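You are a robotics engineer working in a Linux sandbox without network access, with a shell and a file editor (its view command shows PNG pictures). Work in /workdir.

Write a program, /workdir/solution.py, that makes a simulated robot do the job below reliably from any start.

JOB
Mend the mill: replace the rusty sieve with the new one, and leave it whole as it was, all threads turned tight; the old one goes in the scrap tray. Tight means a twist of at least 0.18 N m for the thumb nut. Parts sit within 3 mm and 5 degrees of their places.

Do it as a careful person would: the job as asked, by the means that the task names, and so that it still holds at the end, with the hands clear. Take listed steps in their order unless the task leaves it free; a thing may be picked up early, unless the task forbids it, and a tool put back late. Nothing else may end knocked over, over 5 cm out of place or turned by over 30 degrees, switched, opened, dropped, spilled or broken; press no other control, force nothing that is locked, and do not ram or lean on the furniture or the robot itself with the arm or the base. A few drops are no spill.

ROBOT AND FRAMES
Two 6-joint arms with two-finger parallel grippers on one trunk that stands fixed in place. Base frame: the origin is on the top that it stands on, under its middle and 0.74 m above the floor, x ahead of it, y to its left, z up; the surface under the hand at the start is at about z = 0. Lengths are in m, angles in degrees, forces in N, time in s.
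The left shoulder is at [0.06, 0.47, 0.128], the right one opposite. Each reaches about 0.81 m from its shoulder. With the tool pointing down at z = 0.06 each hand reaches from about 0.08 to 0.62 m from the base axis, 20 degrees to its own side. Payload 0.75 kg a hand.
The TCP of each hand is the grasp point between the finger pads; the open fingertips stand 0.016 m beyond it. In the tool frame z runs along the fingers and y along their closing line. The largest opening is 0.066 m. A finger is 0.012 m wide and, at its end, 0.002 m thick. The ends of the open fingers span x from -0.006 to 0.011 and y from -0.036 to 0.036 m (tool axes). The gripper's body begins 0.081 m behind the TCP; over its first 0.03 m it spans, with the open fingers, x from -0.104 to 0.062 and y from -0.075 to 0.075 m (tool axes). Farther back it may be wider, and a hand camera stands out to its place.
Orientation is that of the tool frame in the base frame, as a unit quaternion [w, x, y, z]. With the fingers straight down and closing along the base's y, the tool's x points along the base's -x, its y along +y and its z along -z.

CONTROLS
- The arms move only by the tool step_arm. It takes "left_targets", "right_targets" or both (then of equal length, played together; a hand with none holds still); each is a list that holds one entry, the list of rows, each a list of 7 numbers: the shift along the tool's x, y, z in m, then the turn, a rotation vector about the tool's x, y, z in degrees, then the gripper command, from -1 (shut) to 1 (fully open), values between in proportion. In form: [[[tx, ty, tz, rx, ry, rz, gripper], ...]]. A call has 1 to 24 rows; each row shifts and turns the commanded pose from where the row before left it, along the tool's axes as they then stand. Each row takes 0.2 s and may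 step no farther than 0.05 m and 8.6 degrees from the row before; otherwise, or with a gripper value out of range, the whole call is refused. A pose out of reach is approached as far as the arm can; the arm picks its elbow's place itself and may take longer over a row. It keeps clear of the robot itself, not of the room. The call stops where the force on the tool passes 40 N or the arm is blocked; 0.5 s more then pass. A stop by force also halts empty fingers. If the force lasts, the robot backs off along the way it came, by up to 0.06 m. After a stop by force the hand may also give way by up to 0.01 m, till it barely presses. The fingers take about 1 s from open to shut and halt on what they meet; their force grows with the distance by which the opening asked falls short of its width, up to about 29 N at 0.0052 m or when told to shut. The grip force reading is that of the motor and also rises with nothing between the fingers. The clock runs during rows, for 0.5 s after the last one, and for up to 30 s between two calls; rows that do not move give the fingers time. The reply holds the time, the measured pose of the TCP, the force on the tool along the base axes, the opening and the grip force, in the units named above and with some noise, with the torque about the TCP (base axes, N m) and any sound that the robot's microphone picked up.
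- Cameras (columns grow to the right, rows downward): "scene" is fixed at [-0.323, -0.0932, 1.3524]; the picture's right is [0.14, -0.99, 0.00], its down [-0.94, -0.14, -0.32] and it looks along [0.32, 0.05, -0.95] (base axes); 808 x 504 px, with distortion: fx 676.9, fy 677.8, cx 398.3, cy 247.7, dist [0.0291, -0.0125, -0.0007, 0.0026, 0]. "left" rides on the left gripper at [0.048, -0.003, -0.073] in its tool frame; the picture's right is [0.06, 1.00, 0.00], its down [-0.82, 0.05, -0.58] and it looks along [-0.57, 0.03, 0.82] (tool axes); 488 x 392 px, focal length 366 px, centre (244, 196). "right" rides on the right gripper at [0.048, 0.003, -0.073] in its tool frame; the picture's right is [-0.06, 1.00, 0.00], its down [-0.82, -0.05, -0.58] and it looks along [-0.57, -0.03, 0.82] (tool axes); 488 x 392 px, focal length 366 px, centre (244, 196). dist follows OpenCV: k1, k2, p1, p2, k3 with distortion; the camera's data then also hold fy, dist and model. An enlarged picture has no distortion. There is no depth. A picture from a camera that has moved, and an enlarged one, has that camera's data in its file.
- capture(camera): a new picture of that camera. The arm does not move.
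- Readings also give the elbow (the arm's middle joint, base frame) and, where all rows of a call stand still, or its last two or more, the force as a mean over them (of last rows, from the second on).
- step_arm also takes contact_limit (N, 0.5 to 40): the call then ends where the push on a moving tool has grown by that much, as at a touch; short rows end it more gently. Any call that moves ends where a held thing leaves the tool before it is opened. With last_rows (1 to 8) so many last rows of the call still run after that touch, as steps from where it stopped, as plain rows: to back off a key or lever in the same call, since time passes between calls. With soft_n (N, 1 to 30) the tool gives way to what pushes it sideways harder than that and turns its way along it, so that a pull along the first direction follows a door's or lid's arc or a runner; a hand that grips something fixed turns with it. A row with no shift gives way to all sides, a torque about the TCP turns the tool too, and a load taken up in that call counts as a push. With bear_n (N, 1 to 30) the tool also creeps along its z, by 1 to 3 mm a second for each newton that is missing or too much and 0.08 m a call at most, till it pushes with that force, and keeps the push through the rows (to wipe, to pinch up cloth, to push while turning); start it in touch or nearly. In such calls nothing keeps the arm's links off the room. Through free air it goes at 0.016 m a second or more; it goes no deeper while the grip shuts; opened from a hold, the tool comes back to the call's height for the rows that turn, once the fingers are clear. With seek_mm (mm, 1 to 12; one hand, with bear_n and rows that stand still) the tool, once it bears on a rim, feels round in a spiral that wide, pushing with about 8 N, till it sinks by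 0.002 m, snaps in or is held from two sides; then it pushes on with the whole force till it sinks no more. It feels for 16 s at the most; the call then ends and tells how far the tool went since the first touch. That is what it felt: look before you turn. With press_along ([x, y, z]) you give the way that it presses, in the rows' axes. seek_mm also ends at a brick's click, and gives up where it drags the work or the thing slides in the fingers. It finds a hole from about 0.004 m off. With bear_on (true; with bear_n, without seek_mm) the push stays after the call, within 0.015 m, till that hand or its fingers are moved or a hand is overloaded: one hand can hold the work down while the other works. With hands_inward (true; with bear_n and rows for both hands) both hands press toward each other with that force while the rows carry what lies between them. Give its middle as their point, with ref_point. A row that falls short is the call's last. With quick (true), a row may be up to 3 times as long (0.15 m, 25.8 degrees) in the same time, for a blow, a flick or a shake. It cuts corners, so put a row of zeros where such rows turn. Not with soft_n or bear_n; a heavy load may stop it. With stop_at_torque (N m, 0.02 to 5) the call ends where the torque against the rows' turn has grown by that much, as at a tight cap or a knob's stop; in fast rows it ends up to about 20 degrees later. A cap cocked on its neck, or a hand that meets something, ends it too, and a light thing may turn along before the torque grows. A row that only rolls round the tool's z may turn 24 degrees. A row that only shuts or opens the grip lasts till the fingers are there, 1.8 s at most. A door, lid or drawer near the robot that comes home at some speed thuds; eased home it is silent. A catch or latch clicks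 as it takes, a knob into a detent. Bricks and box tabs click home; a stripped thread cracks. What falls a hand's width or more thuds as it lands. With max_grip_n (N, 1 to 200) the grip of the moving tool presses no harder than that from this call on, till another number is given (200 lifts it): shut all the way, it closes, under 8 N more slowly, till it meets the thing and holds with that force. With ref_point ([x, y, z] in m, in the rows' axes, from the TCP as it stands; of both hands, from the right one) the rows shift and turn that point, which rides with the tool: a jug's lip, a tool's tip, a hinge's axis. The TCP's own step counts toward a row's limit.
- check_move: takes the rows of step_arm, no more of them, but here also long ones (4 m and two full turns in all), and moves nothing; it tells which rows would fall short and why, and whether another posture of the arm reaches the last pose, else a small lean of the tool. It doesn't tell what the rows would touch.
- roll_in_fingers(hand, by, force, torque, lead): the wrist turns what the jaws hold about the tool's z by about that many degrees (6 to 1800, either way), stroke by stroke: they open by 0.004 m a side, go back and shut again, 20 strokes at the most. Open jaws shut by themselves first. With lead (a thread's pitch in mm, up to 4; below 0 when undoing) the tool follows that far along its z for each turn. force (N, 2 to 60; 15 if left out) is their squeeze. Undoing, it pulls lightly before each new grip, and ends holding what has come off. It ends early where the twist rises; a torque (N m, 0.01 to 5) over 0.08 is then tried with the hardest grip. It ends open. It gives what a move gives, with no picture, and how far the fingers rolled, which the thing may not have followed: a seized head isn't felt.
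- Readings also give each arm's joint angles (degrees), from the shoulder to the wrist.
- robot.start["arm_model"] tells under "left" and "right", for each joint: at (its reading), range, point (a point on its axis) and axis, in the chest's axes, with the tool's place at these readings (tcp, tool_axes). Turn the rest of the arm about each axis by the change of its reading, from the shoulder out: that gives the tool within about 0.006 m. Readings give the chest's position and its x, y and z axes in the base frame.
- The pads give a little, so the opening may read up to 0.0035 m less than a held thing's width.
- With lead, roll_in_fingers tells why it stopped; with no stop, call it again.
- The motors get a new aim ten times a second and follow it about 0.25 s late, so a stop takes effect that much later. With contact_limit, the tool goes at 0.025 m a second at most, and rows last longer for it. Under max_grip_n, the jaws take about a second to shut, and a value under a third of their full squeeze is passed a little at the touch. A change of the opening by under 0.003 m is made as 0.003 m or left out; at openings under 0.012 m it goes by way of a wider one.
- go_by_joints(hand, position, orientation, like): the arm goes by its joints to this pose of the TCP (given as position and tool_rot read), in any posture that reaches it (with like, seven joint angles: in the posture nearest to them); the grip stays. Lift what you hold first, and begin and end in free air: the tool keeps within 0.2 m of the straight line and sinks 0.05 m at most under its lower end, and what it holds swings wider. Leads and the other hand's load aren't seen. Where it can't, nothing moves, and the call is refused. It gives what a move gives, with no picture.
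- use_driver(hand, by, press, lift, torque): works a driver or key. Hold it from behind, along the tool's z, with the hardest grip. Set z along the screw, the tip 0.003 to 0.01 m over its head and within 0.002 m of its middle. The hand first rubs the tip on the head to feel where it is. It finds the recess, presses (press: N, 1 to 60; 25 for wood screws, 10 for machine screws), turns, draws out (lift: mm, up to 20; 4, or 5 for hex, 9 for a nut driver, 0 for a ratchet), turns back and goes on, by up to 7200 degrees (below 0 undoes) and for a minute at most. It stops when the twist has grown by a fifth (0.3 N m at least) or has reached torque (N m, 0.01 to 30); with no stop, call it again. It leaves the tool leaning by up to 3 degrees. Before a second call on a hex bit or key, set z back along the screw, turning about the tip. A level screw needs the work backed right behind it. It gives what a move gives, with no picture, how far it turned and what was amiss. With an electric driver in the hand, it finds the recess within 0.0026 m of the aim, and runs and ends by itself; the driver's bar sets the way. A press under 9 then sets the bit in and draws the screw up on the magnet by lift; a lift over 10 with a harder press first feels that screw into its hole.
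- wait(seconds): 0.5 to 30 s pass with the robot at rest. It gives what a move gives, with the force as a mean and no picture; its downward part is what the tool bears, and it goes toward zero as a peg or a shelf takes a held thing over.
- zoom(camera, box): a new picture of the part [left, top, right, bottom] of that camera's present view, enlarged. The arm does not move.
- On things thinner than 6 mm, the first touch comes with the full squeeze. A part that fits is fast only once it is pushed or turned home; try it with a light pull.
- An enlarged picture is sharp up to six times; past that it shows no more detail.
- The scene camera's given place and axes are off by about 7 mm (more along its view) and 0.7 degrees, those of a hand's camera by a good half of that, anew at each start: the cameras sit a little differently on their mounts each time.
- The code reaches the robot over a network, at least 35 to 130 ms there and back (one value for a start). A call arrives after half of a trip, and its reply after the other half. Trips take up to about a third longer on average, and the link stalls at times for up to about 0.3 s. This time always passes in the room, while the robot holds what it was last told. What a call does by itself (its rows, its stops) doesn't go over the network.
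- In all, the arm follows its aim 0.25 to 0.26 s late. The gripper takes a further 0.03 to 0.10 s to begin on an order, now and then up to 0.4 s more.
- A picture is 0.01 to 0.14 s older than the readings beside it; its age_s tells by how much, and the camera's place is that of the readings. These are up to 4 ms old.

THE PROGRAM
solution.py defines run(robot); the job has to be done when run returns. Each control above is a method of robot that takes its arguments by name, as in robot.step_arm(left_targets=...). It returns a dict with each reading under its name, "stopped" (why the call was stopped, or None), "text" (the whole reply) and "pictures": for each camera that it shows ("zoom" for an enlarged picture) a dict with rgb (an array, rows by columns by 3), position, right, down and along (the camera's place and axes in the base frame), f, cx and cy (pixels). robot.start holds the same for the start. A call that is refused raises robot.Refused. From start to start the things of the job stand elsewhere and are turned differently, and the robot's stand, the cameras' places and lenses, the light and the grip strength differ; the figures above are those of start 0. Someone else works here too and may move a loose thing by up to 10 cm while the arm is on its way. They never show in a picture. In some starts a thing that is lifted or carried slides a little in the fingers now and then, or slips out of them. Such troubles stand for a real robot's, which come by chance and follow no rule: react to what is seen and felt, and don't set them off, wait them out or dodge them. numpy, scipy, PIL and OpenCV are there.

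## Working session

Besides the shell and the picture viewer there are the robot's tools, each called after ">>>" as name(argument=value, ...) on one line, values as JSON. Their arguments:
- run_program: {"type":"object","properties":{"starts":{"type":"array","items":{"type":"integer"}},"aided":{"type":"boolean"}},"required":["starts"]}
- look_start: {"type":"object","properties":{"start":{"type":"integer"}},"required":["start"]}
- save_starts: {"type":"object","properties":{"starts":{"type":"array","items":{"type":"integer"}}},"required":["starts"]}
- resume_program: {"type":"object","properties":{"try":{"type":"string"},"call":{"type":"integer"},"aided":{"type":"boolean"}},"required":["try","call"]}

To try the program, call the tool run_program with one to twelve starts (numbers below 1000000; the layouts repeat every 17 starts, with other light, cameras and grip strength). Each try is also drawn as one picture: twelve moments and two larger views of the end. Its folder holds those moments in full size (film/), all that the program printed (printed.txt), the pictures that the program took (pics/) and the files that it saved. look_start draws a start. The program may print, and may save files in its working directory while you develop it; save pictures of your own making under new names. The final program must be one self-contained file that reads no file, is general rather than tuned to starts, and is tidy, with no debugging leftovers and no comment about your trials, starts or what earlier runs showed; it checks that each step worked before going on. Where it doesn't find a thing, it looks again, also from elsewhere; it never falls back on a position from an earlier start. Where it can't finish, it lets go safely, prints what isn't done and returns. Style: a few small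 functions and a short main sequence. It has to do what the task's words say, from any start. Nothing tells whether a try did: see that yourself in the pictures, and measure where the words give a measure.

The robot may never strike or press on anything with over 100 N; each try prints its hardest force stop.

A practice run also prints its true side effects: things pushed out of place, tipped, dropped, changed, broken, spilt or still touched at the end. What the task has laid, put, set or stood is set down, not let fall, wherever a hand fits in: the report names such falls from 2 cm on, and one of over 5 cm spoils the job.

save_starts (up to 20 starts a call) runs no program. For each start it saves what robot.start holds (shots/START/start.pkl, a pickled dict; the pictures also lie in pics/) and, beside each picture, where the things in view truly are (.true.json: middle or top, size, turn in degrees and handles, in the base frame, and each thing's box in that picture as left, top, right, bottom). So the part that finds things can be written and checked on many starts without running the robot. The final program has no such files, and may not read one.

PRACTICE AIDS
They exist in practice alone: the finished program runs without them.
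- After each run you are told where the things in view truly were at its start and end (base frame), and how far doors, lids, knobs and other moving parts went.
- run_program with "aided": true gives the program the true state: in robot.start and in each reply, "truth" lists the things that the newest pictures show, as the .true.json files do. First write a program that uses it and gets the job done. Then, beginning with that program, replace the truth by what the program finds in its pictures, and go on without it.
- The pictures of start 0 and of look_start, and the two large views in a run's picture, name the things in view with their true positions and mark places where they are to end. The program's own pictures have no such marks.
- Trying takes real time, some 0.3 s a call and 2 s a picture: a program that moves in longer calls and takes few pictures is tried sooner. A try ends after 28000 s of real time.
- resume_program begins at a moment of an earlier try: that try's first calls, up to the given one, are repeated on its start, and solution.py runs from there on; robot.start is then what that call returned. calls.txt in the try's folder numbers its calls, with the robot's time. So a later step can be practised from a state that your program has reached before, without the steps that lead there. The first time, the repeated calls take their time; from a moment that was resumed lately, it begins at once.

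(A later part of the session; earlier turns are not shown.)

```bash
cd /workdir && cat src/c_things.py src/d_arm.py
```

```text
# ---------------------------------------------------------------- things

def is_table(grey, yellow, red):
    return (yellow > 0.22) & (yellow < 0.62) & (red > -0.06) & (red < 0.2) & (grey > 70)


def is_steel(grey, yellow, red):
    return (yellow < 0.25) & (abs(red) < 0.13) & (grey > 80)


def is_brass(grey, yellow, red):
    return (yellow + red > 0.72) & (red < 0.5 * yellow)


def is_rust(grey, yellow, red):
    return (red > 0.18) & (red < 0.65) & (red > 0.6 * yellow)


def is_black(grey, yellow, red):
    return (grey < 100) & (yellow < 0.2) & (abs(red) < 0.12)


def is_blue(grey, yellow, red):
    return (red < -0.09) & (yellow < 0.05)


def is_red(grey, yellow, red):
    return red > 0.45 + 0.7 * np.maximum(yellow, 0)


def is_ground(grey, yellow, red):
    return is_table(grey, yellow, red) | is_blue(grey, yellow, red)


def morph(image, operation, size):
    return cv2.morphologyEx(np.float32(image), operation, cv2.getStructuringElement(cv2.MORPH_ELLIPSE, (size, size)))


def perforated(colour):
    """A test for sheet of this colour with small holes in it, on a plan with millimetre cells."""
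    def test(grey, yellow, red):
        dips = morph(np.log(grey + 1) + red, cv2.MORPH_BLACKHAT, 9)
        dips = dips > np.maximum(0.17, 0.4 * morph(dips, cv2.MORPH_DILATE, 5))
        _, labels, boxes, _ = cv2.connectedComponentsWithStats(np.uint8(dips))
        holes = ((boxes[:, 2:4].max(axis=1) < 9) & (boxes[:, 4] > 2))[labels]
        holes &= cv2.blur(np.float32(colour(grey, yellow, red)), (9, 9)) > 0.4
        return morph(holes, cv2.MORPH_CLOSE, 19) > 0

    return test


def is_knurled(grey, yellow, red):
    """A test for a lump that is dark on the ground, or black and ribbed, on a plan with millimetre cells."""
    ground = morph(grey * is_table(grey, yellow, red), cv2.MORPH_CLOSE, 45)
    ribbed = morph(np.log(grey + 1) + red, cv2.MORPH_GRADIENT, 3) > 0.1
    black = (grey < 42) | (ribbed & (grey < 120) & (yellow < 0.15) & (red < 0.12))
    black = morph(morph(cv2.medianBlur(np.uint8(black), 5), cv2.MORPH_CLOSE, 11), cv2.MORPH_OPEN, 13)
    return (black > 0) | (morph((grey < 0.62 * ground) & (red < 0.2), cv2.MORPH_OPEN, 5) > 0)


def is_polished(grey, yellow, red):
    """A test for brass with its highlights and reflections, on a plan with millimetre cells."""
    brass = is_brass(grey, yellow, red) | ((yellow > 0.55) & (yellow + red > 1.05))
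    return morph(morph(brass, cv2.MORPH_OPEN, 3), cv2.MORPH_CLOSE, 13) > 0


def is_bowl(grey, yellow, red):
    return ((yellow < 0.27) & (red > -0.07) & (grey > 60)) | is_rust(grey, yellow, red)


@dataclass(frozen=True, eq=False)
class Thing:
    """A round thing. It is found by its face, a level disc, and gripped below its top."""
    name: str
    colour: Callable
    radius: float
    face: float
    outline: np.ndarray = None
    width: float = 0.0
    top: float = 0.0
    depth: float = 0.0
    seat: float = 0.0  # height of its foot in the mill
    hollow: float = 0.0  # how far the post goes in before it meets the bore
    apart: float = 0.5  # share of the ground that shows round its face
    yaws: tuple = (0,)
    quality: float = 0.5
    girth: float = 0.057  # radius of its widest round part


def hub(radius, level):
    return np.vstack([circle(radius, level, count=64), circle(0.0055, level, count=24)])


def sieve(name, colour):
    outline = np.vstack([circle(0.0563, 0.004, count=240), hub(0.0105, 0.0245)])
    return Thing(name, colour, 0.0563, 0.004, outline, width=0.021, top=0.024, depth=0.014,
                 seat=0.036, quality=0.55)


POST_TOP = 0.091
HANDLE_LEVEL, HANDLE_END = 0.075, 0.21
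MILL = Thing("mill", is_bowl, 0.0962, 0.084,
             np.vstack([circle(0.0962, 0.084, count=120), circle(0.0904, 0.0842, count=120),
                        circle(0.0588, 0.0361, DARKER)]), quality=0.45)
TRAY = Thing("scrap tray", is_blue, 0.081, 0.02)
NUT = Thing("thumb nut", is_black, 0.016, 0.019, circle(0.01605, 0.019, count=144, lobes=0.00057),
            width=0.0315, top=0.019, depth=0.014, seat=0.082, yaws=(0, 10, 20), quality=0.6, girth=0.017)
BOSS = Thing("underside of the nut", is_black, 0.01, 0.016, circle(0.01, 0.016), quality=0.7)
COLLAR = Thing("brass collar", is_brass, 0.012, 0.012, hub(0.01195, 0.012),
               width=0.024, top=0.012, depth=0.008, seat=0.070, girth=0.013)
CRANK = Thing("crank", is_steel, 0.016, 0.032, hub(0.016, 0.032),
              width=0.032, top=0.032, depth=0.009, seat=0.038, hollow=0.022, apart=0.15, quality=0.62, girth=0.03)
OLD_SIEVE = sieve("rusty sieve", is_rust)
NEW_SIEVE = sieve("new sieve", is_steel)
SIEVES = OLD_SIEVE, NEW_SIEVE


@dataclass
class Body:
    """The round piece of a part by which it is found and gripped when it has fallen."""
    colour: Callable
    area: float  # as seen from most sides
    level: float  # height of its gripped middle over the part's foot
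    profile: list  # radii, each with its height over that middle
    depth: float = 0.005  # how far past the middle the fingertips go
    swing: float = 40  # how far the hand may lean to stand the part up
    one_way_up: bool = False


KNOB = [(0.0058, -0.0227), (0.0092, -0.0154), (0.0109, 0.0042), (0.0075, 0.013)]
BODIES = {
    CRANK: Body(is_red, 0.0005, 0.084, KNOB, depth=0.008, swing=10, one_way_up=True),
    NUT: Body(is_knurled, 0.0008, 0.012, [(0.01, -0.012), (0.016, -0.006), (0.016, 0.007)], one_way_up=True),
    COLLAR: Body(is_polished, 0.00045, 0.006, [(0.012, -0.006), (0.012, 0.006)], depth=0.0035),
    OLD_SIEVE: Body(perforated(is_rust), 0.006, 0.017, [(0.0461, -0.013)]),
    NEW_SIEVE: Body(perforated(is_steel), 0.006, 0.017, [(0.0461, -0.013)]),
}


# ---------------------------------------------------------------- arms

CLEAR_LEVEL = 0.185  # at this height the hand and its load pass over the mill
FINGERTIP = 0.016
REACH = 0.7
AISLE = 0.3  # up to this far ahead, the hands cross the table without meeting tall things


def finger_corners(width, side):
    """The end of a finger as the hand's camera sees it, in the tool frame."""
    corners = np.array([[0.0121, 0.0104, -0.004], [0.0087, 0, FINGERTIP],
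                        [-0.0018, 0, FINGERTIP], [-0.0089, 0.0019, -0.004]])
    return (corners + [0, width / 2, 0]) * [1, side, 1]


class Arm:
    """One arm, with three poses: as commanded (aim), as read, and as it truly is."""

    def __init__(self, robot, name):
        self.robot, self.name = robot, name
        self.model = robot.start["arm_model"][name]
        self.shoulder = np.add(self.model["point"][1], robot.start["chest position"]) * FLAT
        self.side = np.sign(self.shoulder[1])
        self.offsets = np.zeros(8)  # radians: of the joints, and of the camera about the tool's x and y
        self.surveyed, self.table = False, 0.0
        self.grip, self.lean = 1.0, 0.0
        self.held = self.held_width = None
        self.held_place = self.held_axes = None  # the held part's pose in the tool frame
        self.note(robot.start)
        self.aim_place, self.aim_axes = self.place, self.axes
        view = View(robot.start["pictures"][name])
        self.camera_axes = self.axes.T @ view.axes
        self.camera = self.camera_given = self.axes.T @ (view.eye - self.place)

    def note(self, reply):
        def read(key):
            return np.array(reply[f"{self.name}_{key}"])

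        self.width, self.joints = read("gripper_width"), read("joint angles")
        self.load = np.r_[read("contact_force"), read("ft_torque")]
        self.push, self.twist = self.load[2], self.load[5]
        self.read_place = read("position")
        self.read_axes = Rotation.from_quat(np.roll(read("tool_rot"), -1)).as_matrix()

    def jacobian(self):
        """The tool's shift and turn for each radian of each joint."""
        frame, origin, axes, points = np.eye(3), np.zeros(3), [], []
        for k, (low, high) in enumerate(self.model["range"]):
            if low < high:
                axis, point = np.array(self.model["axis"][k]), np.array(self.model["point"][k])
                axes.append(frame @ axis)
                points.append(frame @ point + origin)
                frame = frame @ turn(axis * (self.joints[k] - self.model["at"][k]))
                origin = points[-1] - frame @ point
        levers = frame @ self.model["tcp"] + origin - np.array(points)
        return np.hstack([np.cross(axes, levers), axes]).T

    @property
    def place(self):
        return self.read_place + self.jacobian()[:3] @ self.offsets[:6]

    @property
    def axes(self):
        return turn(np.degrees(self.jacobian()[3:] @ self.offsets[:6])) @ self.read_axes

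    @property
    def heading(self):
        return bearing(-self.axes[:, 0])

    def play(self, rows, **limits):
        """Run rows of shifts and turns; tell why they were stopped, or None."""
        for first in range(0, len(rows), 24):
            batch = [[*map(float, row), self.grip] for row in rows[first:first + 24]]
            reply = self.robot.step_arm(**{f"{self.name}_targets": [batch]}, **limits)
            self.note(reply)
            if reply["stopped"]:
                self.aim_place, self.aim_axes = self.read_place, self.read_axes
            else:
                for row in batch:
                    self.aim_place = self.aim_place + self.aim_axes @ row[:3]
                    self.aim_axes = self.aim_axes @ turn(row[3:6])
            if self.held and self.width < self.held_width - 0.006:
                lost, self.held = self.held, None
                raise Failed(f"the {lost.name} slipped from the fingers")
            if reply["stopped"]:
                return reply["stopped"]
        return None

    def shift(self, way, spin=(0, 0, 0), step=0.03):
        """Shift and turn the aim, along and about the base axes."""
        spin = self.aim_axes.T @ spin
        count = int(np.ceil(max(np.linalg.norm(way) / step, np.linalg.norm(spin) / 8.5, 1)))
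        return self.play([np.r_[(self.aim_axes @ turn(spin * k / count)).T @ way, spin] / count
                          for k in range(count)])

    def joint_turns(self, way, spin):
        return np.linalg.lstsq(self.jacobian(), np.r_[way, np.radians(spin)], rcond=0.005)[0]

    def turns_to(self, place, axes):
        return self.joint_turns(place - self.read_place, turn_of(axes @ self.read_axes.T))

    def friction(self):
        """How far the aim of each joint has to lead before the joint follows."""
        return np.radians([0.15, 2.5 * span(self.read_place - self.shoulder), 0.43, 0.19, 0.25, 0.2])

    def reckon_aim(self, old_place, old_axes, most):
        """Correct the record of the aim: a joint that has turned freely trails it by its friction."""
        went, friction = -self.turns_to(old_place, old_axes), self.friction()
        lead = np.clip(self.turns_to(self.aim_place, self.aim_axes), -most * friction, most * friction)
        turned = abs(went) > 0.004 + 0.25 * np.linalg.norm(self.read_place - old_place)
        gap = self.jacobian() @ np.where(turned, np.sign(went) * friction, lead)
        self.aim_place = self.read_place + gap[:3]
        self.aim_axes = turn(np.degrees(gap[3:])) @ self.read_axes

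    def move(self, place, axes):
        """Go straight to about this pose through free air."""
        for _ in range(2):
            way = place - self.place + self.read_place - self.aim_place
            spin = turn_of(self.read_axes @ self.axes.T @ axes @ self.aim_axes.T)
            before = self.read_place, self.read_axes
            if self.shift(way, spin):
                raise Failed(f"the {self.name} arm met something")
            self.reckon_aim(*before, most=1)
            if np.linalg.norm(place - self.place) < 0.015 and np.linalg.norm(turn_of(axes.T @ self.axes)) < 2.5:
                return

    def travel(self, place, heading, lean=None):
        """Go up, across and down to this pose. The hand turns by way of the front."""
        lean = self.lean if lean is None else lean
        if self.place[2] < CLEAR_LEVEL - 0.025:
            self.move(self.place * FLAT + CLEAR_LEVEL * UP, self.axes)
        above = place * FLAT + max(place[2], CLEAR_LEVEL) * UP
        for end in (self.place, above) if abs(above[1] - self.place[1]) > 0.15 else ():
            if end[0] > AISLE + 0.04:
                self.move(np.r_[AISLE, end[1:]], attitude(self.heading_for(end), lean))
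        if abs(heading - self.heading) > 150:
            self.move((self.place + above) / 2, attitude((heading + self.heading) / 2, lean))
        self.move(above, attitude(heading, lean))
        if self.place[0] < min(above[0] - 0.05, 0):  # the robot's mast is in the way
            self.move(self.shoulder / 2 + above * UP, self.axes)
            self.move(above, attitude(heading, lean))
        if place[2] < CLEAR_LEVEL:
            self.move(place, attitude(heading, lean))

    def rest(self):
        place = self.shoulder + [0.22, 0, 0.22]
        if np.linalg.norm(place - self.place) > 0.03:
            self.travel(place, -40 * self.side, 0)

    def bear(self, depth):
        """Aim this far below the tool; beyond the joints' friction, a millimetre is a newton."""
        self.shift((self.read_place[2] - self.aim_place[2] - depth) * UP)

    def relax(self):
        self.shift(self.read_place - self.aim_place, turn_of(self.read_axes @ self.aim_axes.T))

    def creep(self, goal, axes, rise):
        """A step up or down that steers toward the goal and allows for the joints' friction."""
        way = np.clip(0.8 * (goal - self.place) * FLAT, -0.004, 0.004) + rise * UP
        spin = turn_of(axes @ self.axes.T)
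        turns = self.joint_turns(way, spin - np.clip(spin, -0.6, 0.6))
        lead = np.sign(turns) * self.turns_to(self.aim_place, self.aim_axes)
        slack = np.clip(0.7 * self.friction() - lead, 0, 1.5 * abs(turns))
        step = self.jacobian() @ (turns + np.sign(turns) * slack)
        before = self.read_place, self.read_axes
        stopped = self.shift(step[:3], np.degrees(step[3:]), step=0.005)
        if self.push < 10:
            self.reckon_aim(*before, most=3)
        return stopped

    def rise(self, height):
        """Go straight up."""
        goal, axes = self.place + height * UP, self.axes
        for _ in range(20):
            left = goal[2] - self.place[2]
            if left < 0.003:
                return
            if self.creep(goal, axes, min(left + 0.001, 0.012)):
                break
        raise Failed(f"the {self.name} arm is held back")

    def sink(self, goal, axes, beyond=0.0):
        """Go down to the goal in ever shorter steps, and that far beyond it, or till a touch."""
        for _ in range(30):
            level = self.place[2]
            left = level - goal[2]
            if left + beyond < 0.0008:
                return
            step = min(np.clip(left / 2, 0.002, 0.012), left + beyond)
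            if self.creep(goal, axes, -step) or (self.push > 15 and level - self.place[2] < 0.4 * step):
                return

    def settle(self, goal, axes):
        """Come exactly to a goal in free air, below the hand or close to it."""
        self.sink(goal, axes)
        for attempt in range(12):
            way = goal - self.place
            if span(way) < 0.0007 + 0.00007 * attempt and abs(way[2]) < 0.0012 + 0.0001 * attempt:
                return
            if self.push > 20 or self.creep(goal, axes, np.clip(0.8 * way[2], -0.002, 0.01)):
                break
        raise Failed(f"the {self.name} hand does not get to its place")

    def jaws(self, width):
        grip = float(np.clip(width / 0.033 - 1, -1, 1))
        if grip != self.grip:
            self.grip = grip
            self.play([np.zeros(6)])

    def roll(self, angle, step=22.5, **limits):
        """Roll about the fingers; above zero is clockwise as seen from above."""
        count = int(np.ceil(abs(angle) / step))
        return self.play([[0, 0, 0, 0, 0, angle / count]] * count, **limits)

    def look(self, masked=True):
        """A picture from the hand's camera, less the fingers."""
        view = View(self.robot.capture(camera=self.name)["pictures"][self.name])
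        self.read_axes = Rotation.from_matrix(view.axes @ self.camera_axes.T).as_matrix()
        self.read_place = view.eye - self.read_axes @ self.camera_given
        place, axes = self.place, self.axes @ turn(np.degrees([*self.offsets[6:], 0]))
        view.eye, view.axes = place + axes @ self.camera, axes @ self.camera_axes
        view.surveyed = self.surveyed
        for side in (-1, 1) if masked else ():
            upper, tip, heel, lower = view.project(place + finger_corners(self.width, side) @ axes.T)
            upper, lower = tip + 4 * (upper - tip), heel + 4 * (lower - heel)
            view.hide([upper, tip, heel, lower, [upper[0], lower[1]]])
        return view

    def look_past(self):
        """A picture less the fingers and what they hold."""
        view = self.look()
        if self.held:
            body = np.vstack([circle(self.held.girth, level) for level in (0, self.held.face)])[:, :3]
            view.hide(view.project(self.place + (self.held_place + body @ self.held_axes.T) @ self.axes.T))
        return view

    def find_camera(self):
        """Correct the camera's place on the hand by where it sees the fingertips."""
        outline = []
        for side, kind in ((-1, DARKER), (1, LIGHTER)):
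            corners = finger_corners(self.width, side)
            outline += [line(start, end, kind) for start, end in zip(corners, corners[1:])]
        view = self.look(masked=False)
        fit = fit_outline(view, np.vstack(outline), self.place, self.axes,
                          np.array([0.004, 0.004, 0.004, 0.2, 0.2, 0.4]), (30, 20, 10, 5, 3, 2))
        if fit.quality > 0.8:
            tips = np.array([0.003, 0, FINGERTIP])
            self.camera = self.camera + tips - self.axes.T @ (fit.place + fit.axes @ tips - self.place)
        return fit.quality > 0.8

    def compass(self):
        """Headings in which the camera sees all the table that this arm reaches."""
        return np.arange(-105, 50, 25) * self.side

    def look_toward(self, heading):
        self.travel(self.shoulder + 0.22 * toward(heading) + 0.3 * UP, heading, -12)
        self.jaws(0.066)
        return self.look()

    def headings(self, place):
        """The least and the greatest heading that the hand can have at a place."""
        return np.clip(bearing(place - self.shoulder) + np.array([-155, 155]), -90, 90)

    def lean_for(self, place, level):
        """How far the fingers have to lean outward to get that high over a place."""
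        return float(np.clip(200 * (span(place - self.shoulder) - 0.5) + 160 * (level - CLEAR_LEVEL), 0, 25))

    def heading_for(self, place, back=0.0):
        """The easiest heading with which the hand, that far short of a place, clears the robot."""
        def cost(heading):
            hand = place - back * toward(heading)
            nose = hand + 0.1 * toward(heading)
            return (abs(heading - bearing(place - self.shoulder)) / 3000 + max(0.14 - span(nose), 0)
                    + max(0.21 - span(hand - self.shoulder), 0))

        return min(range(-90, 91, 5), key=cost)
```

```bash
cd /workdir && sed -n 1,360p src/e_steps.py
```

```text
# ---------------------------------------------------------------- finding things

ASTRAY, ON_TABLE, ON_POST, FITTED = range(4)
BY_THE_MILL = 0.16  # within this distance of the post, the bowl is in the hand's way
SURVEY_POSES = [(0, 0, 0.1, 0.22), (0, 15, 0.13, 0.19), (0, 0, 0.06, 0.19), (0, 0, 0.03, 0.17),
                (45, 0, 0.08, 0.2), (85, 0, 0.05, 0.19)]


class Bench:
    """The two arms and what is known of the things on the table."""

    def __init__(self, robot):
        self.robot = robot
        self.arms = [Arm(robot, name) for name in ("left", "right")]
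        self.fitter, self.carrier = self.arms  # the arm at the mill and that at the tray
        self.places = {}
        self.states = {part: ON_TABLE if part is NEW_SIEVE else ON_POST for part in BODIES}
        self.threaded = True  # whether the nut may hold on to the post
        self.scene_error = np.zeros(3)
        self.ground = self.room = None  # points of the table and the free space round each, low and high
        self.handle = self.knob_home = None  # bearings of the mill's handle and the crank's knob

    def nearest(self, place):
        return min(self.fitter, self.carrier, key=lambda arm: span(place - arm.shoulder))

    def arm_for(self, part, place):
        if part not in SIEVES:
            return self.fitter
        return self.carrier if span(place - self.carrier.shoulder) < 0.5 else self.nearest(place)

    def is_mounted(self, thing):
        return self.states.get(thing) in (ON_POST, FITTED)

    def room_at(self, place):
        return [room.flat[span(self.ground - place).argmin()] for room in self.room]

    def draw_back(self, arm, hand):
        """A place for the hand on the way to this one that is clear of what stands beyond the aisle."""
        while hand[0] > AISLE and max(self.room_at(hand)) < 0.08:
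            hand = hand + 0.01 * unit((arm.shoulder - hand) * FLAT)
        return hand

    def can_search(self, arm, thing, place):
        """Whether the arm reaches a place to which the thing may have come: near by, or on bare table."""
        is_near = any(span(place - self.places.get(known, place)) < 0.12 for known in (thing, MILL, TRAY))
        was_bare = not self.room or self.room_at(place)[0] > 0.012
        return (is_near or was_bare) and span(place - arm.shoulder) < REACH and off_robot(place, 0.02)

    def scene(self, corners):
        """The scene camera's picture of this part of the table."""
        wide = View(self.robot.start["pictures"]["scene"])
        points = np.array([[x, y, z] for x in corners[:, 0] for y in corners[:, 1] for z in (0, 0.1)])
        pixels = np.clip(wide.project(points), 0, wide.clear.shape[::-1]).astype(int)
        box = pixels.min(axis=0).tolist() + pixels.max(axis=0).tolist()
        view = View(self.robot.zoom(camera="scene", box=box)["pictures"]["zoom"])
        view.eye = view.eye - self.scene_error
        return view

    def outlooks(self, place=None):
        """Pictures of the table: the scene camera's, near a place first, then those of the hands."""
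        tiles = [square(np.array([0.2, y]), 0.3) for y in (0, -0.35, 0.35)]
        for corners in tiles if place is None else [square(place, 0.22)] + tiles:
            self.clear()
            yield self.scene(corners)
        for arm in dict.fromkeys([self.carrier, self.fitter]):
            for heading in arm.compass():
                self.clear(but=arm)
                yield arm.look_toward(heading)

    def clear(self, but=None):
        for arm in self.arms:
            if arm is not but:
                arm.rest()


def sightings(bench, thing):
    """Where a thing may be: where it was last, then wherever a picture shows its like."""
    last = bench.places.get(thing)
    if last is not None:
        yield last * FLAT
    for view in bench.outlooks(last):
        fit = find_in(view, thing, 0.0)
        if fit:
            yield (fit.place + thing.face * fit.axes[:, 2]) * FLAT
    raise Failed(f"the {thing.name} was not found")


def look_at(arm, thing, place, far=False):
    """Look for a thing near a place, from high up or from near by."""
    height = 0.28 if far else 0.14 + 1.4 * thing.radius
    back = 0.108 if far else thing.radius + 0.25 * height - 0.048
    heading = arm.heading_for(place, back)
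    arm.travel(place * FLAT - back * toward(heading) + (thing.face + height - 0.073) * UP, heading, 0)
    arm.jaws(0.066)
    return find_in(arm.look(), thing, arm.table, square(place, 0.13 + thing.radius))


def locate(bench, arm, thing):
    """Find a thing from high up and then measure it from near by."""
    for guess in sightings(bench, thing):
        if not bench.can_search(arm, thing, guess):
            continue
        bench.clear(but=arm)
        fit = look_at(arm, thing, guess, far=True)
        if fit and (thing.radius < 0.08 or span(fit.place - guess) > 0.03):
            guess = fit.place
            fit = look_at(arm, thing, guess)
        if fit and span(fit.place - guess) < 0.03:
            bench.places[thing] = fit.place + thing.face * (fit.axes[:, 2] - UP)
            return bench.places[thing]


def survey_pose(arm, mill, swing, lean, back, level):
    """The mill as the hand sees it when swung that far round from the arm's own direction."""
    ahead = bearing(mill - arm.shoulder)
    heading = np.clip(ahead + swing * arm.side, -90, 90)
    hand = mill - back * toward(heading) + level * UP
    arm.travel(hand - max(span(hand - arm.shoulder) - 0.52, 0) * toward(ahead), heading, lean)
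    view = arm.look()
    return best_of([fit_thing(view, MILL, mill, rise=0.005, lean=3),
                    find_in(view, MILL, mill[2], square(mill, 0.2))])


def survey(bench, arm):
    """Fit the arm's offsets so that all views show the mill level and in one place."""
    arm.offsets, arm.surveyed = np.zeros(8), False
    place = locate(bench, arm, MILL) * FLAT
    terms = [np.diag(1 / np.r_[np.radians([1, 1, 1.5, 2.5, 2.5, 2.5, 0.4, 0.4]), np.inf, np.inf, 0.002])]
    values = [np.zeros(11)]
    for pose in SURVEY_POSES + [(155, 0, 0.04, 0.2)] * (arm is bench.fitter):
        fit = survey_pose(arm, place, *pose)
        if fit.quality < 0.62:
            continue
        top = fit.place + 0.07 * fit.axes[:, 2]
        slopes = np.c_[arm.jacobian(), np.r_[np.zeros((3, 2)), arm.axes[:, :2]]]
        shifts = slopes[:3] + np.cross(slopes[3:].T, top - arm.place).T
        terms += [np.c_[shifts, -np.eye(3)] / 0.0006, np.c_[slopes[3:5], np.zeros((2, 3))] / 0.003,
                  np.c_[slopes[:3], np.zeros((3, 3))] / 0.02]
        values += [(shifts @ arm.offsets - top + 0.07 * UP) / 0.0006,
                   (slopes[3:5] @ arm.offsets + np.cross(fit.axes[:, 2], UP)[:2]) / 0.003, np.zeros(3)]
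        answer = np.linalg.lstsq(np.vstack(terms), np.concatenate(values), rcond=None)[0]
        arm.offsets, place = answer[:8], answer[8:]
    if len(terms) < 12 or np.std(np.vstack(terms) @ answer - np.concatenate(values)) > 1.8:
        raise Failed(f"the {arm.name} camera's views of the mill disagree")
    arm.surveyed, arm.table, bench.places[MILL] = True, place[2], place


def mill_stands(bench, arm):
    """Whether the mill under the hand stands as it did; if enough shows, it is measured anew."""
    fit = fit_thing(arm.look_past(), MILL, bench.places[MILL] * FLAT + arm.table * UP, rise=0.002, lean=0.3)
    if fit.seen > 0.1 and (fit.quality < 0.35 or fit.place[2] > arm.table + 0.006):
        return False
    if fit.seen > 0.2:
        bench.places[MILL] = fit.place + MILL.face * (fit.axes[:, 2] - UP)
    return True


def fit_part(view, part, foot, rise=0.003):
    """The best fit of a part that stands near this place; the nut may be cocked."""
    fit = fit_thing(view, part, foot, rise=rise)
    if part is not NUT or fit.quality > 0.7:
        return fit
    cocked = best_of(fit_thing(view, part, foot + 0.002 * toward(way), turn(7 * toward(way + 90)), 0.003, 3)
                     for way in range(0, 360, 60))
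    cocked = fit_thing(view, part, cocked.place, cocked.axes, 0.003, 5)
    return cocked if cocked.quality > 0.75 else fit


def stands_at(arm, part, foot, play=0.0045):
    """Whether the hand's camera sees the part standing at this place."""
    view = arm.look()
    fit = fit_part(view, part, foot)
    return (fit.quality > part.quality and (abs(fit.place - foot) < play * (1 + FLAT)).all()
            and view.share(part.colour, fit.place + part.face * UP, 0.7 * part.radius) > 0.4)


def handle_bearing(bench):
    """Which way the mill's handle points."""
    mill = bench.places[MILL]
    for view in bench.outlooks(mill):
        fit = find_in(view, MILL, 0.0, square(mill, 0.2)) or Fit(mill, np.eye(3), 0.0, 0.0)
        handle = red_bearing(view, fit.place + HANDLE_LEVEL * fit.axes[:, 2], 0.17, 0.001)
        if handle is not None:
            return handle
    raise Failed("the mill's handle was not found")


def knob_bearing(arm, foot):
    """Which way the knob of the crank at this place points."""
    heading = arm.heading_for(foot, 0.1)
    for back in (0.11, 0.06, 0.16):
        arm.travel(foot - back * toward(heading) + 0.24 * UP, heading, 0)
        arm.jaws(0.066)
        knob = red_bearing(arm.look(), foot + 0.08 * UP, 0.07, 0.00036)
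        if knob is not None:
            return knob
    raise Failed("the crank's knob is not in view")


def map_room(bench):
    """See where the table is bare, with nothing over it."""
    cell, free = 0.005, [False, False]
    for view in bench.outlooks():
        for k, (level, colour) in enumerate([(0.0, is_table), (0.1, is_ground)]):
            points, tones, clear = view.plan(WORKSPACE, level, cell)
            free[k] = free[k] | np.pad((clear & colour(*cv2.split(tones)))[2:-2, 2:-2], 2)
    bench.ground = points * FLAT
    bench.room = [cell * cv2.distanceTransform(cv2.medianBlur(np.uint8(f), 3), cv2.DIST_L2, 5) for f in free]


def free_spot(bench, arm, part, distance=0.0, reserved=()):
    """A bare place for a part: in easy reach, apart from other things, about that far from the mill."""
    def size(thing):
        return 0.082 if thing is CRANK else thing.radius

    ground, (low, high), mill = bench.ground, bench.room, bench.places[MILL]
    handle = toward(bench.handle) * np.clip((ground - mill) @ toward(bench.handle), 0, HANDLE_END)[..., None]
    high = np.min([high, span(ground - mill) - MILL.radius, span(ground - mill - handle) - 0.012], axis=0)
    loose = [(other, place) for other, place in bench.places.items() if not bench.is_mounted(other)]
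    for other, place in [*loose, *reserved]:
        if other is not part:
            low = np.minimum(low, span(ground - place) - size(other))
    spare = np.min([low - max(size(part), 0.05), (high - 0.082) / 2,
                    0.13 - abs(span(ground - arm.shoulder) - 0.35), ground[..., 0] - 0.08], axis=0)
    merit = np.minimum(spare, 0.022) - 0.04 * abs(span(ground - mill) - distance)
    best = np.unravel_index(merit.argmax(), merit.shape)
    if spare[best] < 0 and span(bench.places.get(part, mill) - mill) > BY_THE_MILL:
        return bench.places[part] * FLAT + arm.table * UP
    if spare[best] < -0.02:
        raise Failed(f"there is no room for the {part.name}")
    return ground[best] + arm.table * UP


# ---------------------------------------------------------------- handling parts

def rest_level(part):
    """How high the part's foot is when it lies loose on the post."""
    return POST_TOP - 0.0015 if part is NUT else part.seat


def grip_place(part, foot, heading):
    """Where the tool has to be to hold a part in the middle of the pads; the nut, on its axis."""
    return foot + (part.top - part.depth + FINGERTIP) * UP + (part is not NUT) * 0.0025 * toward(heading)


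def grip(arm, part):
    arm.jaws(0)
    if abs(arm.width + 0.0015 - part.width) > 0.003:
        raise Failed(f"the fingers missed the {part.name}")


def let_go(arm):
    arm.held = None
    arm.relax()
    arm.jaws(arm.width + 0.019)
    arm.rise(0.025)


def take_hold(bench, arm, part, foot, heading):
    """Look at a standing part once more from just above it, and grip it."""
    arm.jaws(part.width + 0.018)
    arm.travel(grip_place(part, foot, heading) + 0.03 * UP, heading)
    fit = fit_part(arm.look(), part, foot, rise=0.001)
    if fit.quality < part.quality:
        raise Failed(f"the {part.name} is not where it was")
    bench.places[part] = fit.place
    arm.settle(grip_place(part, fit.place, heading), attitude(heading, arm.lean))
    grip(arm, part)


def pick(bench, arm, part):
    """Find a part, on the post or on the table, grip it and lift it clear."""
    mounted, bench.states[part] = bench.is_mounted(part), ASTRAY
    if mounted and part is NUT and bench.threaded:
        unscrew(bench, arm)
    foot = locate(bench, arm, MILL) + rest_level(part) * UP if mounted else locate(bench, arm, part)
    heading, yaw = arm.heading_for(foot), 0
    if part is CRANK:
        yaw = knob_bearing(arm, foot)
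        heading = yaw + np.clip(bench.knob_home, *arm.headings(bench.places[MILL])) - bench.knob_home
        heading = np.clip(wrap(heading if abs(wrap(heading)) < 100 else heading + 180), *arm.headings(foot))
    take_hold(bench, arm, part, foot, heading)
    low, axes = arm.place, arm.axes
    arm.held, arm.held_width = part, arm.width
    arm.held_place, arm.held_axes = axes.T @ (bench.places[part] - low) * [1, 0, 1], axes.T @ turn(yaw * UP)
    arm.rise(0.012 + mounted * (POST_TOP - rest_level(part)))
    bench.threaded = mounted and not mill_stands(bench, arm)
    if bench.threaded:
        arm.sink(low, axes)
        let_go(arm)
        raise Failed(f"the mill comes up with the {part.name}")


def check_hold(arm):
    """Measure how the part sits in the fingers."""
    part = arm.held
    fit = fit_thing(arm.look(), part, arm.place + arm.axes @ arm.held_place, arm.axes @ arm.held_axes,
                    rise=0.003, lean=4)
    if fit.quality < part.quality or tilt(fit.axes.T @ arm.axes @ arm.held_axes) > (3 if part is NUT else 5):
        raise Failed(f"the {part.name} has shifted in the fingers")
    face = fit.place + part.face * fit.axes[:, 2]
    arm.held_place = arm.axes.T @ (face - arm.place) - part.face * arm.held_axes[:, 2]


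def set_down(bench, arm, foot, lean):
    """Stand the held part on a level place. A hand that leans far does so toward the table's end."""
    part = arm.held
    heading = arm.heading_for(foot) if abs(lean) < 20 else -90 * arm.side * np.sign(lean)
    axes = attitude(heading, lean)
    goal = foot - axes @ arm.held_place
    arm.travel(goal + 0.06 * UP, heading, lean)
    bench.places[part] = foot
    arm.sink(goal, axes, beyond=0.005)
    let_go(arm)


def slip_on(bench, arm, heading):
    """Lower the held part over the post till it sits."""
    part, axes = arm.held, attitude(heading, arm.lean)
    arm.travel(bench.places[MILL] - axes @ arm.held_place + (POST_TOP + 0.03) * UP, heading)
    check_hold(arm)
    if not mill_stands(bench, arm):
        raise Failed("the mill is not where it was")
    entry = POST_TOP - part.hollow
    for count in range(12):
        goal = bench.places[MILL] - axes @ arm.held_place + 0.001 * np.sqrt(count) * toward(137.5 * count)
        arm.settle(goal + (entry + 0.004) * UP, axes)
        arm.sink(goal + (entry - 0.004) * UP, axes)
        if arm.push < 15:
            arm.sink(goal + rest_level(part) * UP, axes, beyond=0.004)
        if abs(arm.place[2] - goal[2] - rest_level(part)) < 0.004:
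            return
        arm.rise(goal[2] + entry + 0.01 - arm.place[2])
        check_hold(arm)
    raise Failed(f"the {part.name} does not go down the post")


def aim_crank(bench, arm, foot, heading):
    """Turn the crank on the post till its knob points as it did at first."""
    for _ in range(3):
        error = wrap(knob_bearing(arm, foot) - bench.knob_home)
        if abs(error) < 2.5:
            return
        take_hold(bench, arm, CRANK, foot, heading)
        arm.roll(error)
        heading = arm.heading
        let_go(arm)


# ---------------------------------------------------------------- the nut

TIGHT = 0.38  # N m as read, which includes the wrist's friction


def meet_nut(bench, arm, heading, level):
    """Bring the open fingers round the nut, which is about that high; tell how high it is."""
    if abs(arm.heading - heading) > 10 or span(arm.place - bench.places[MILL]) > 0.01:
        mill = locate(bench, arm, MILL)
        arm.jaws(NUT.width + 0.014)
        arm.travel(grip_place(NUT, mill + level * UP, heading) + 0.03 * UP, heading)
```

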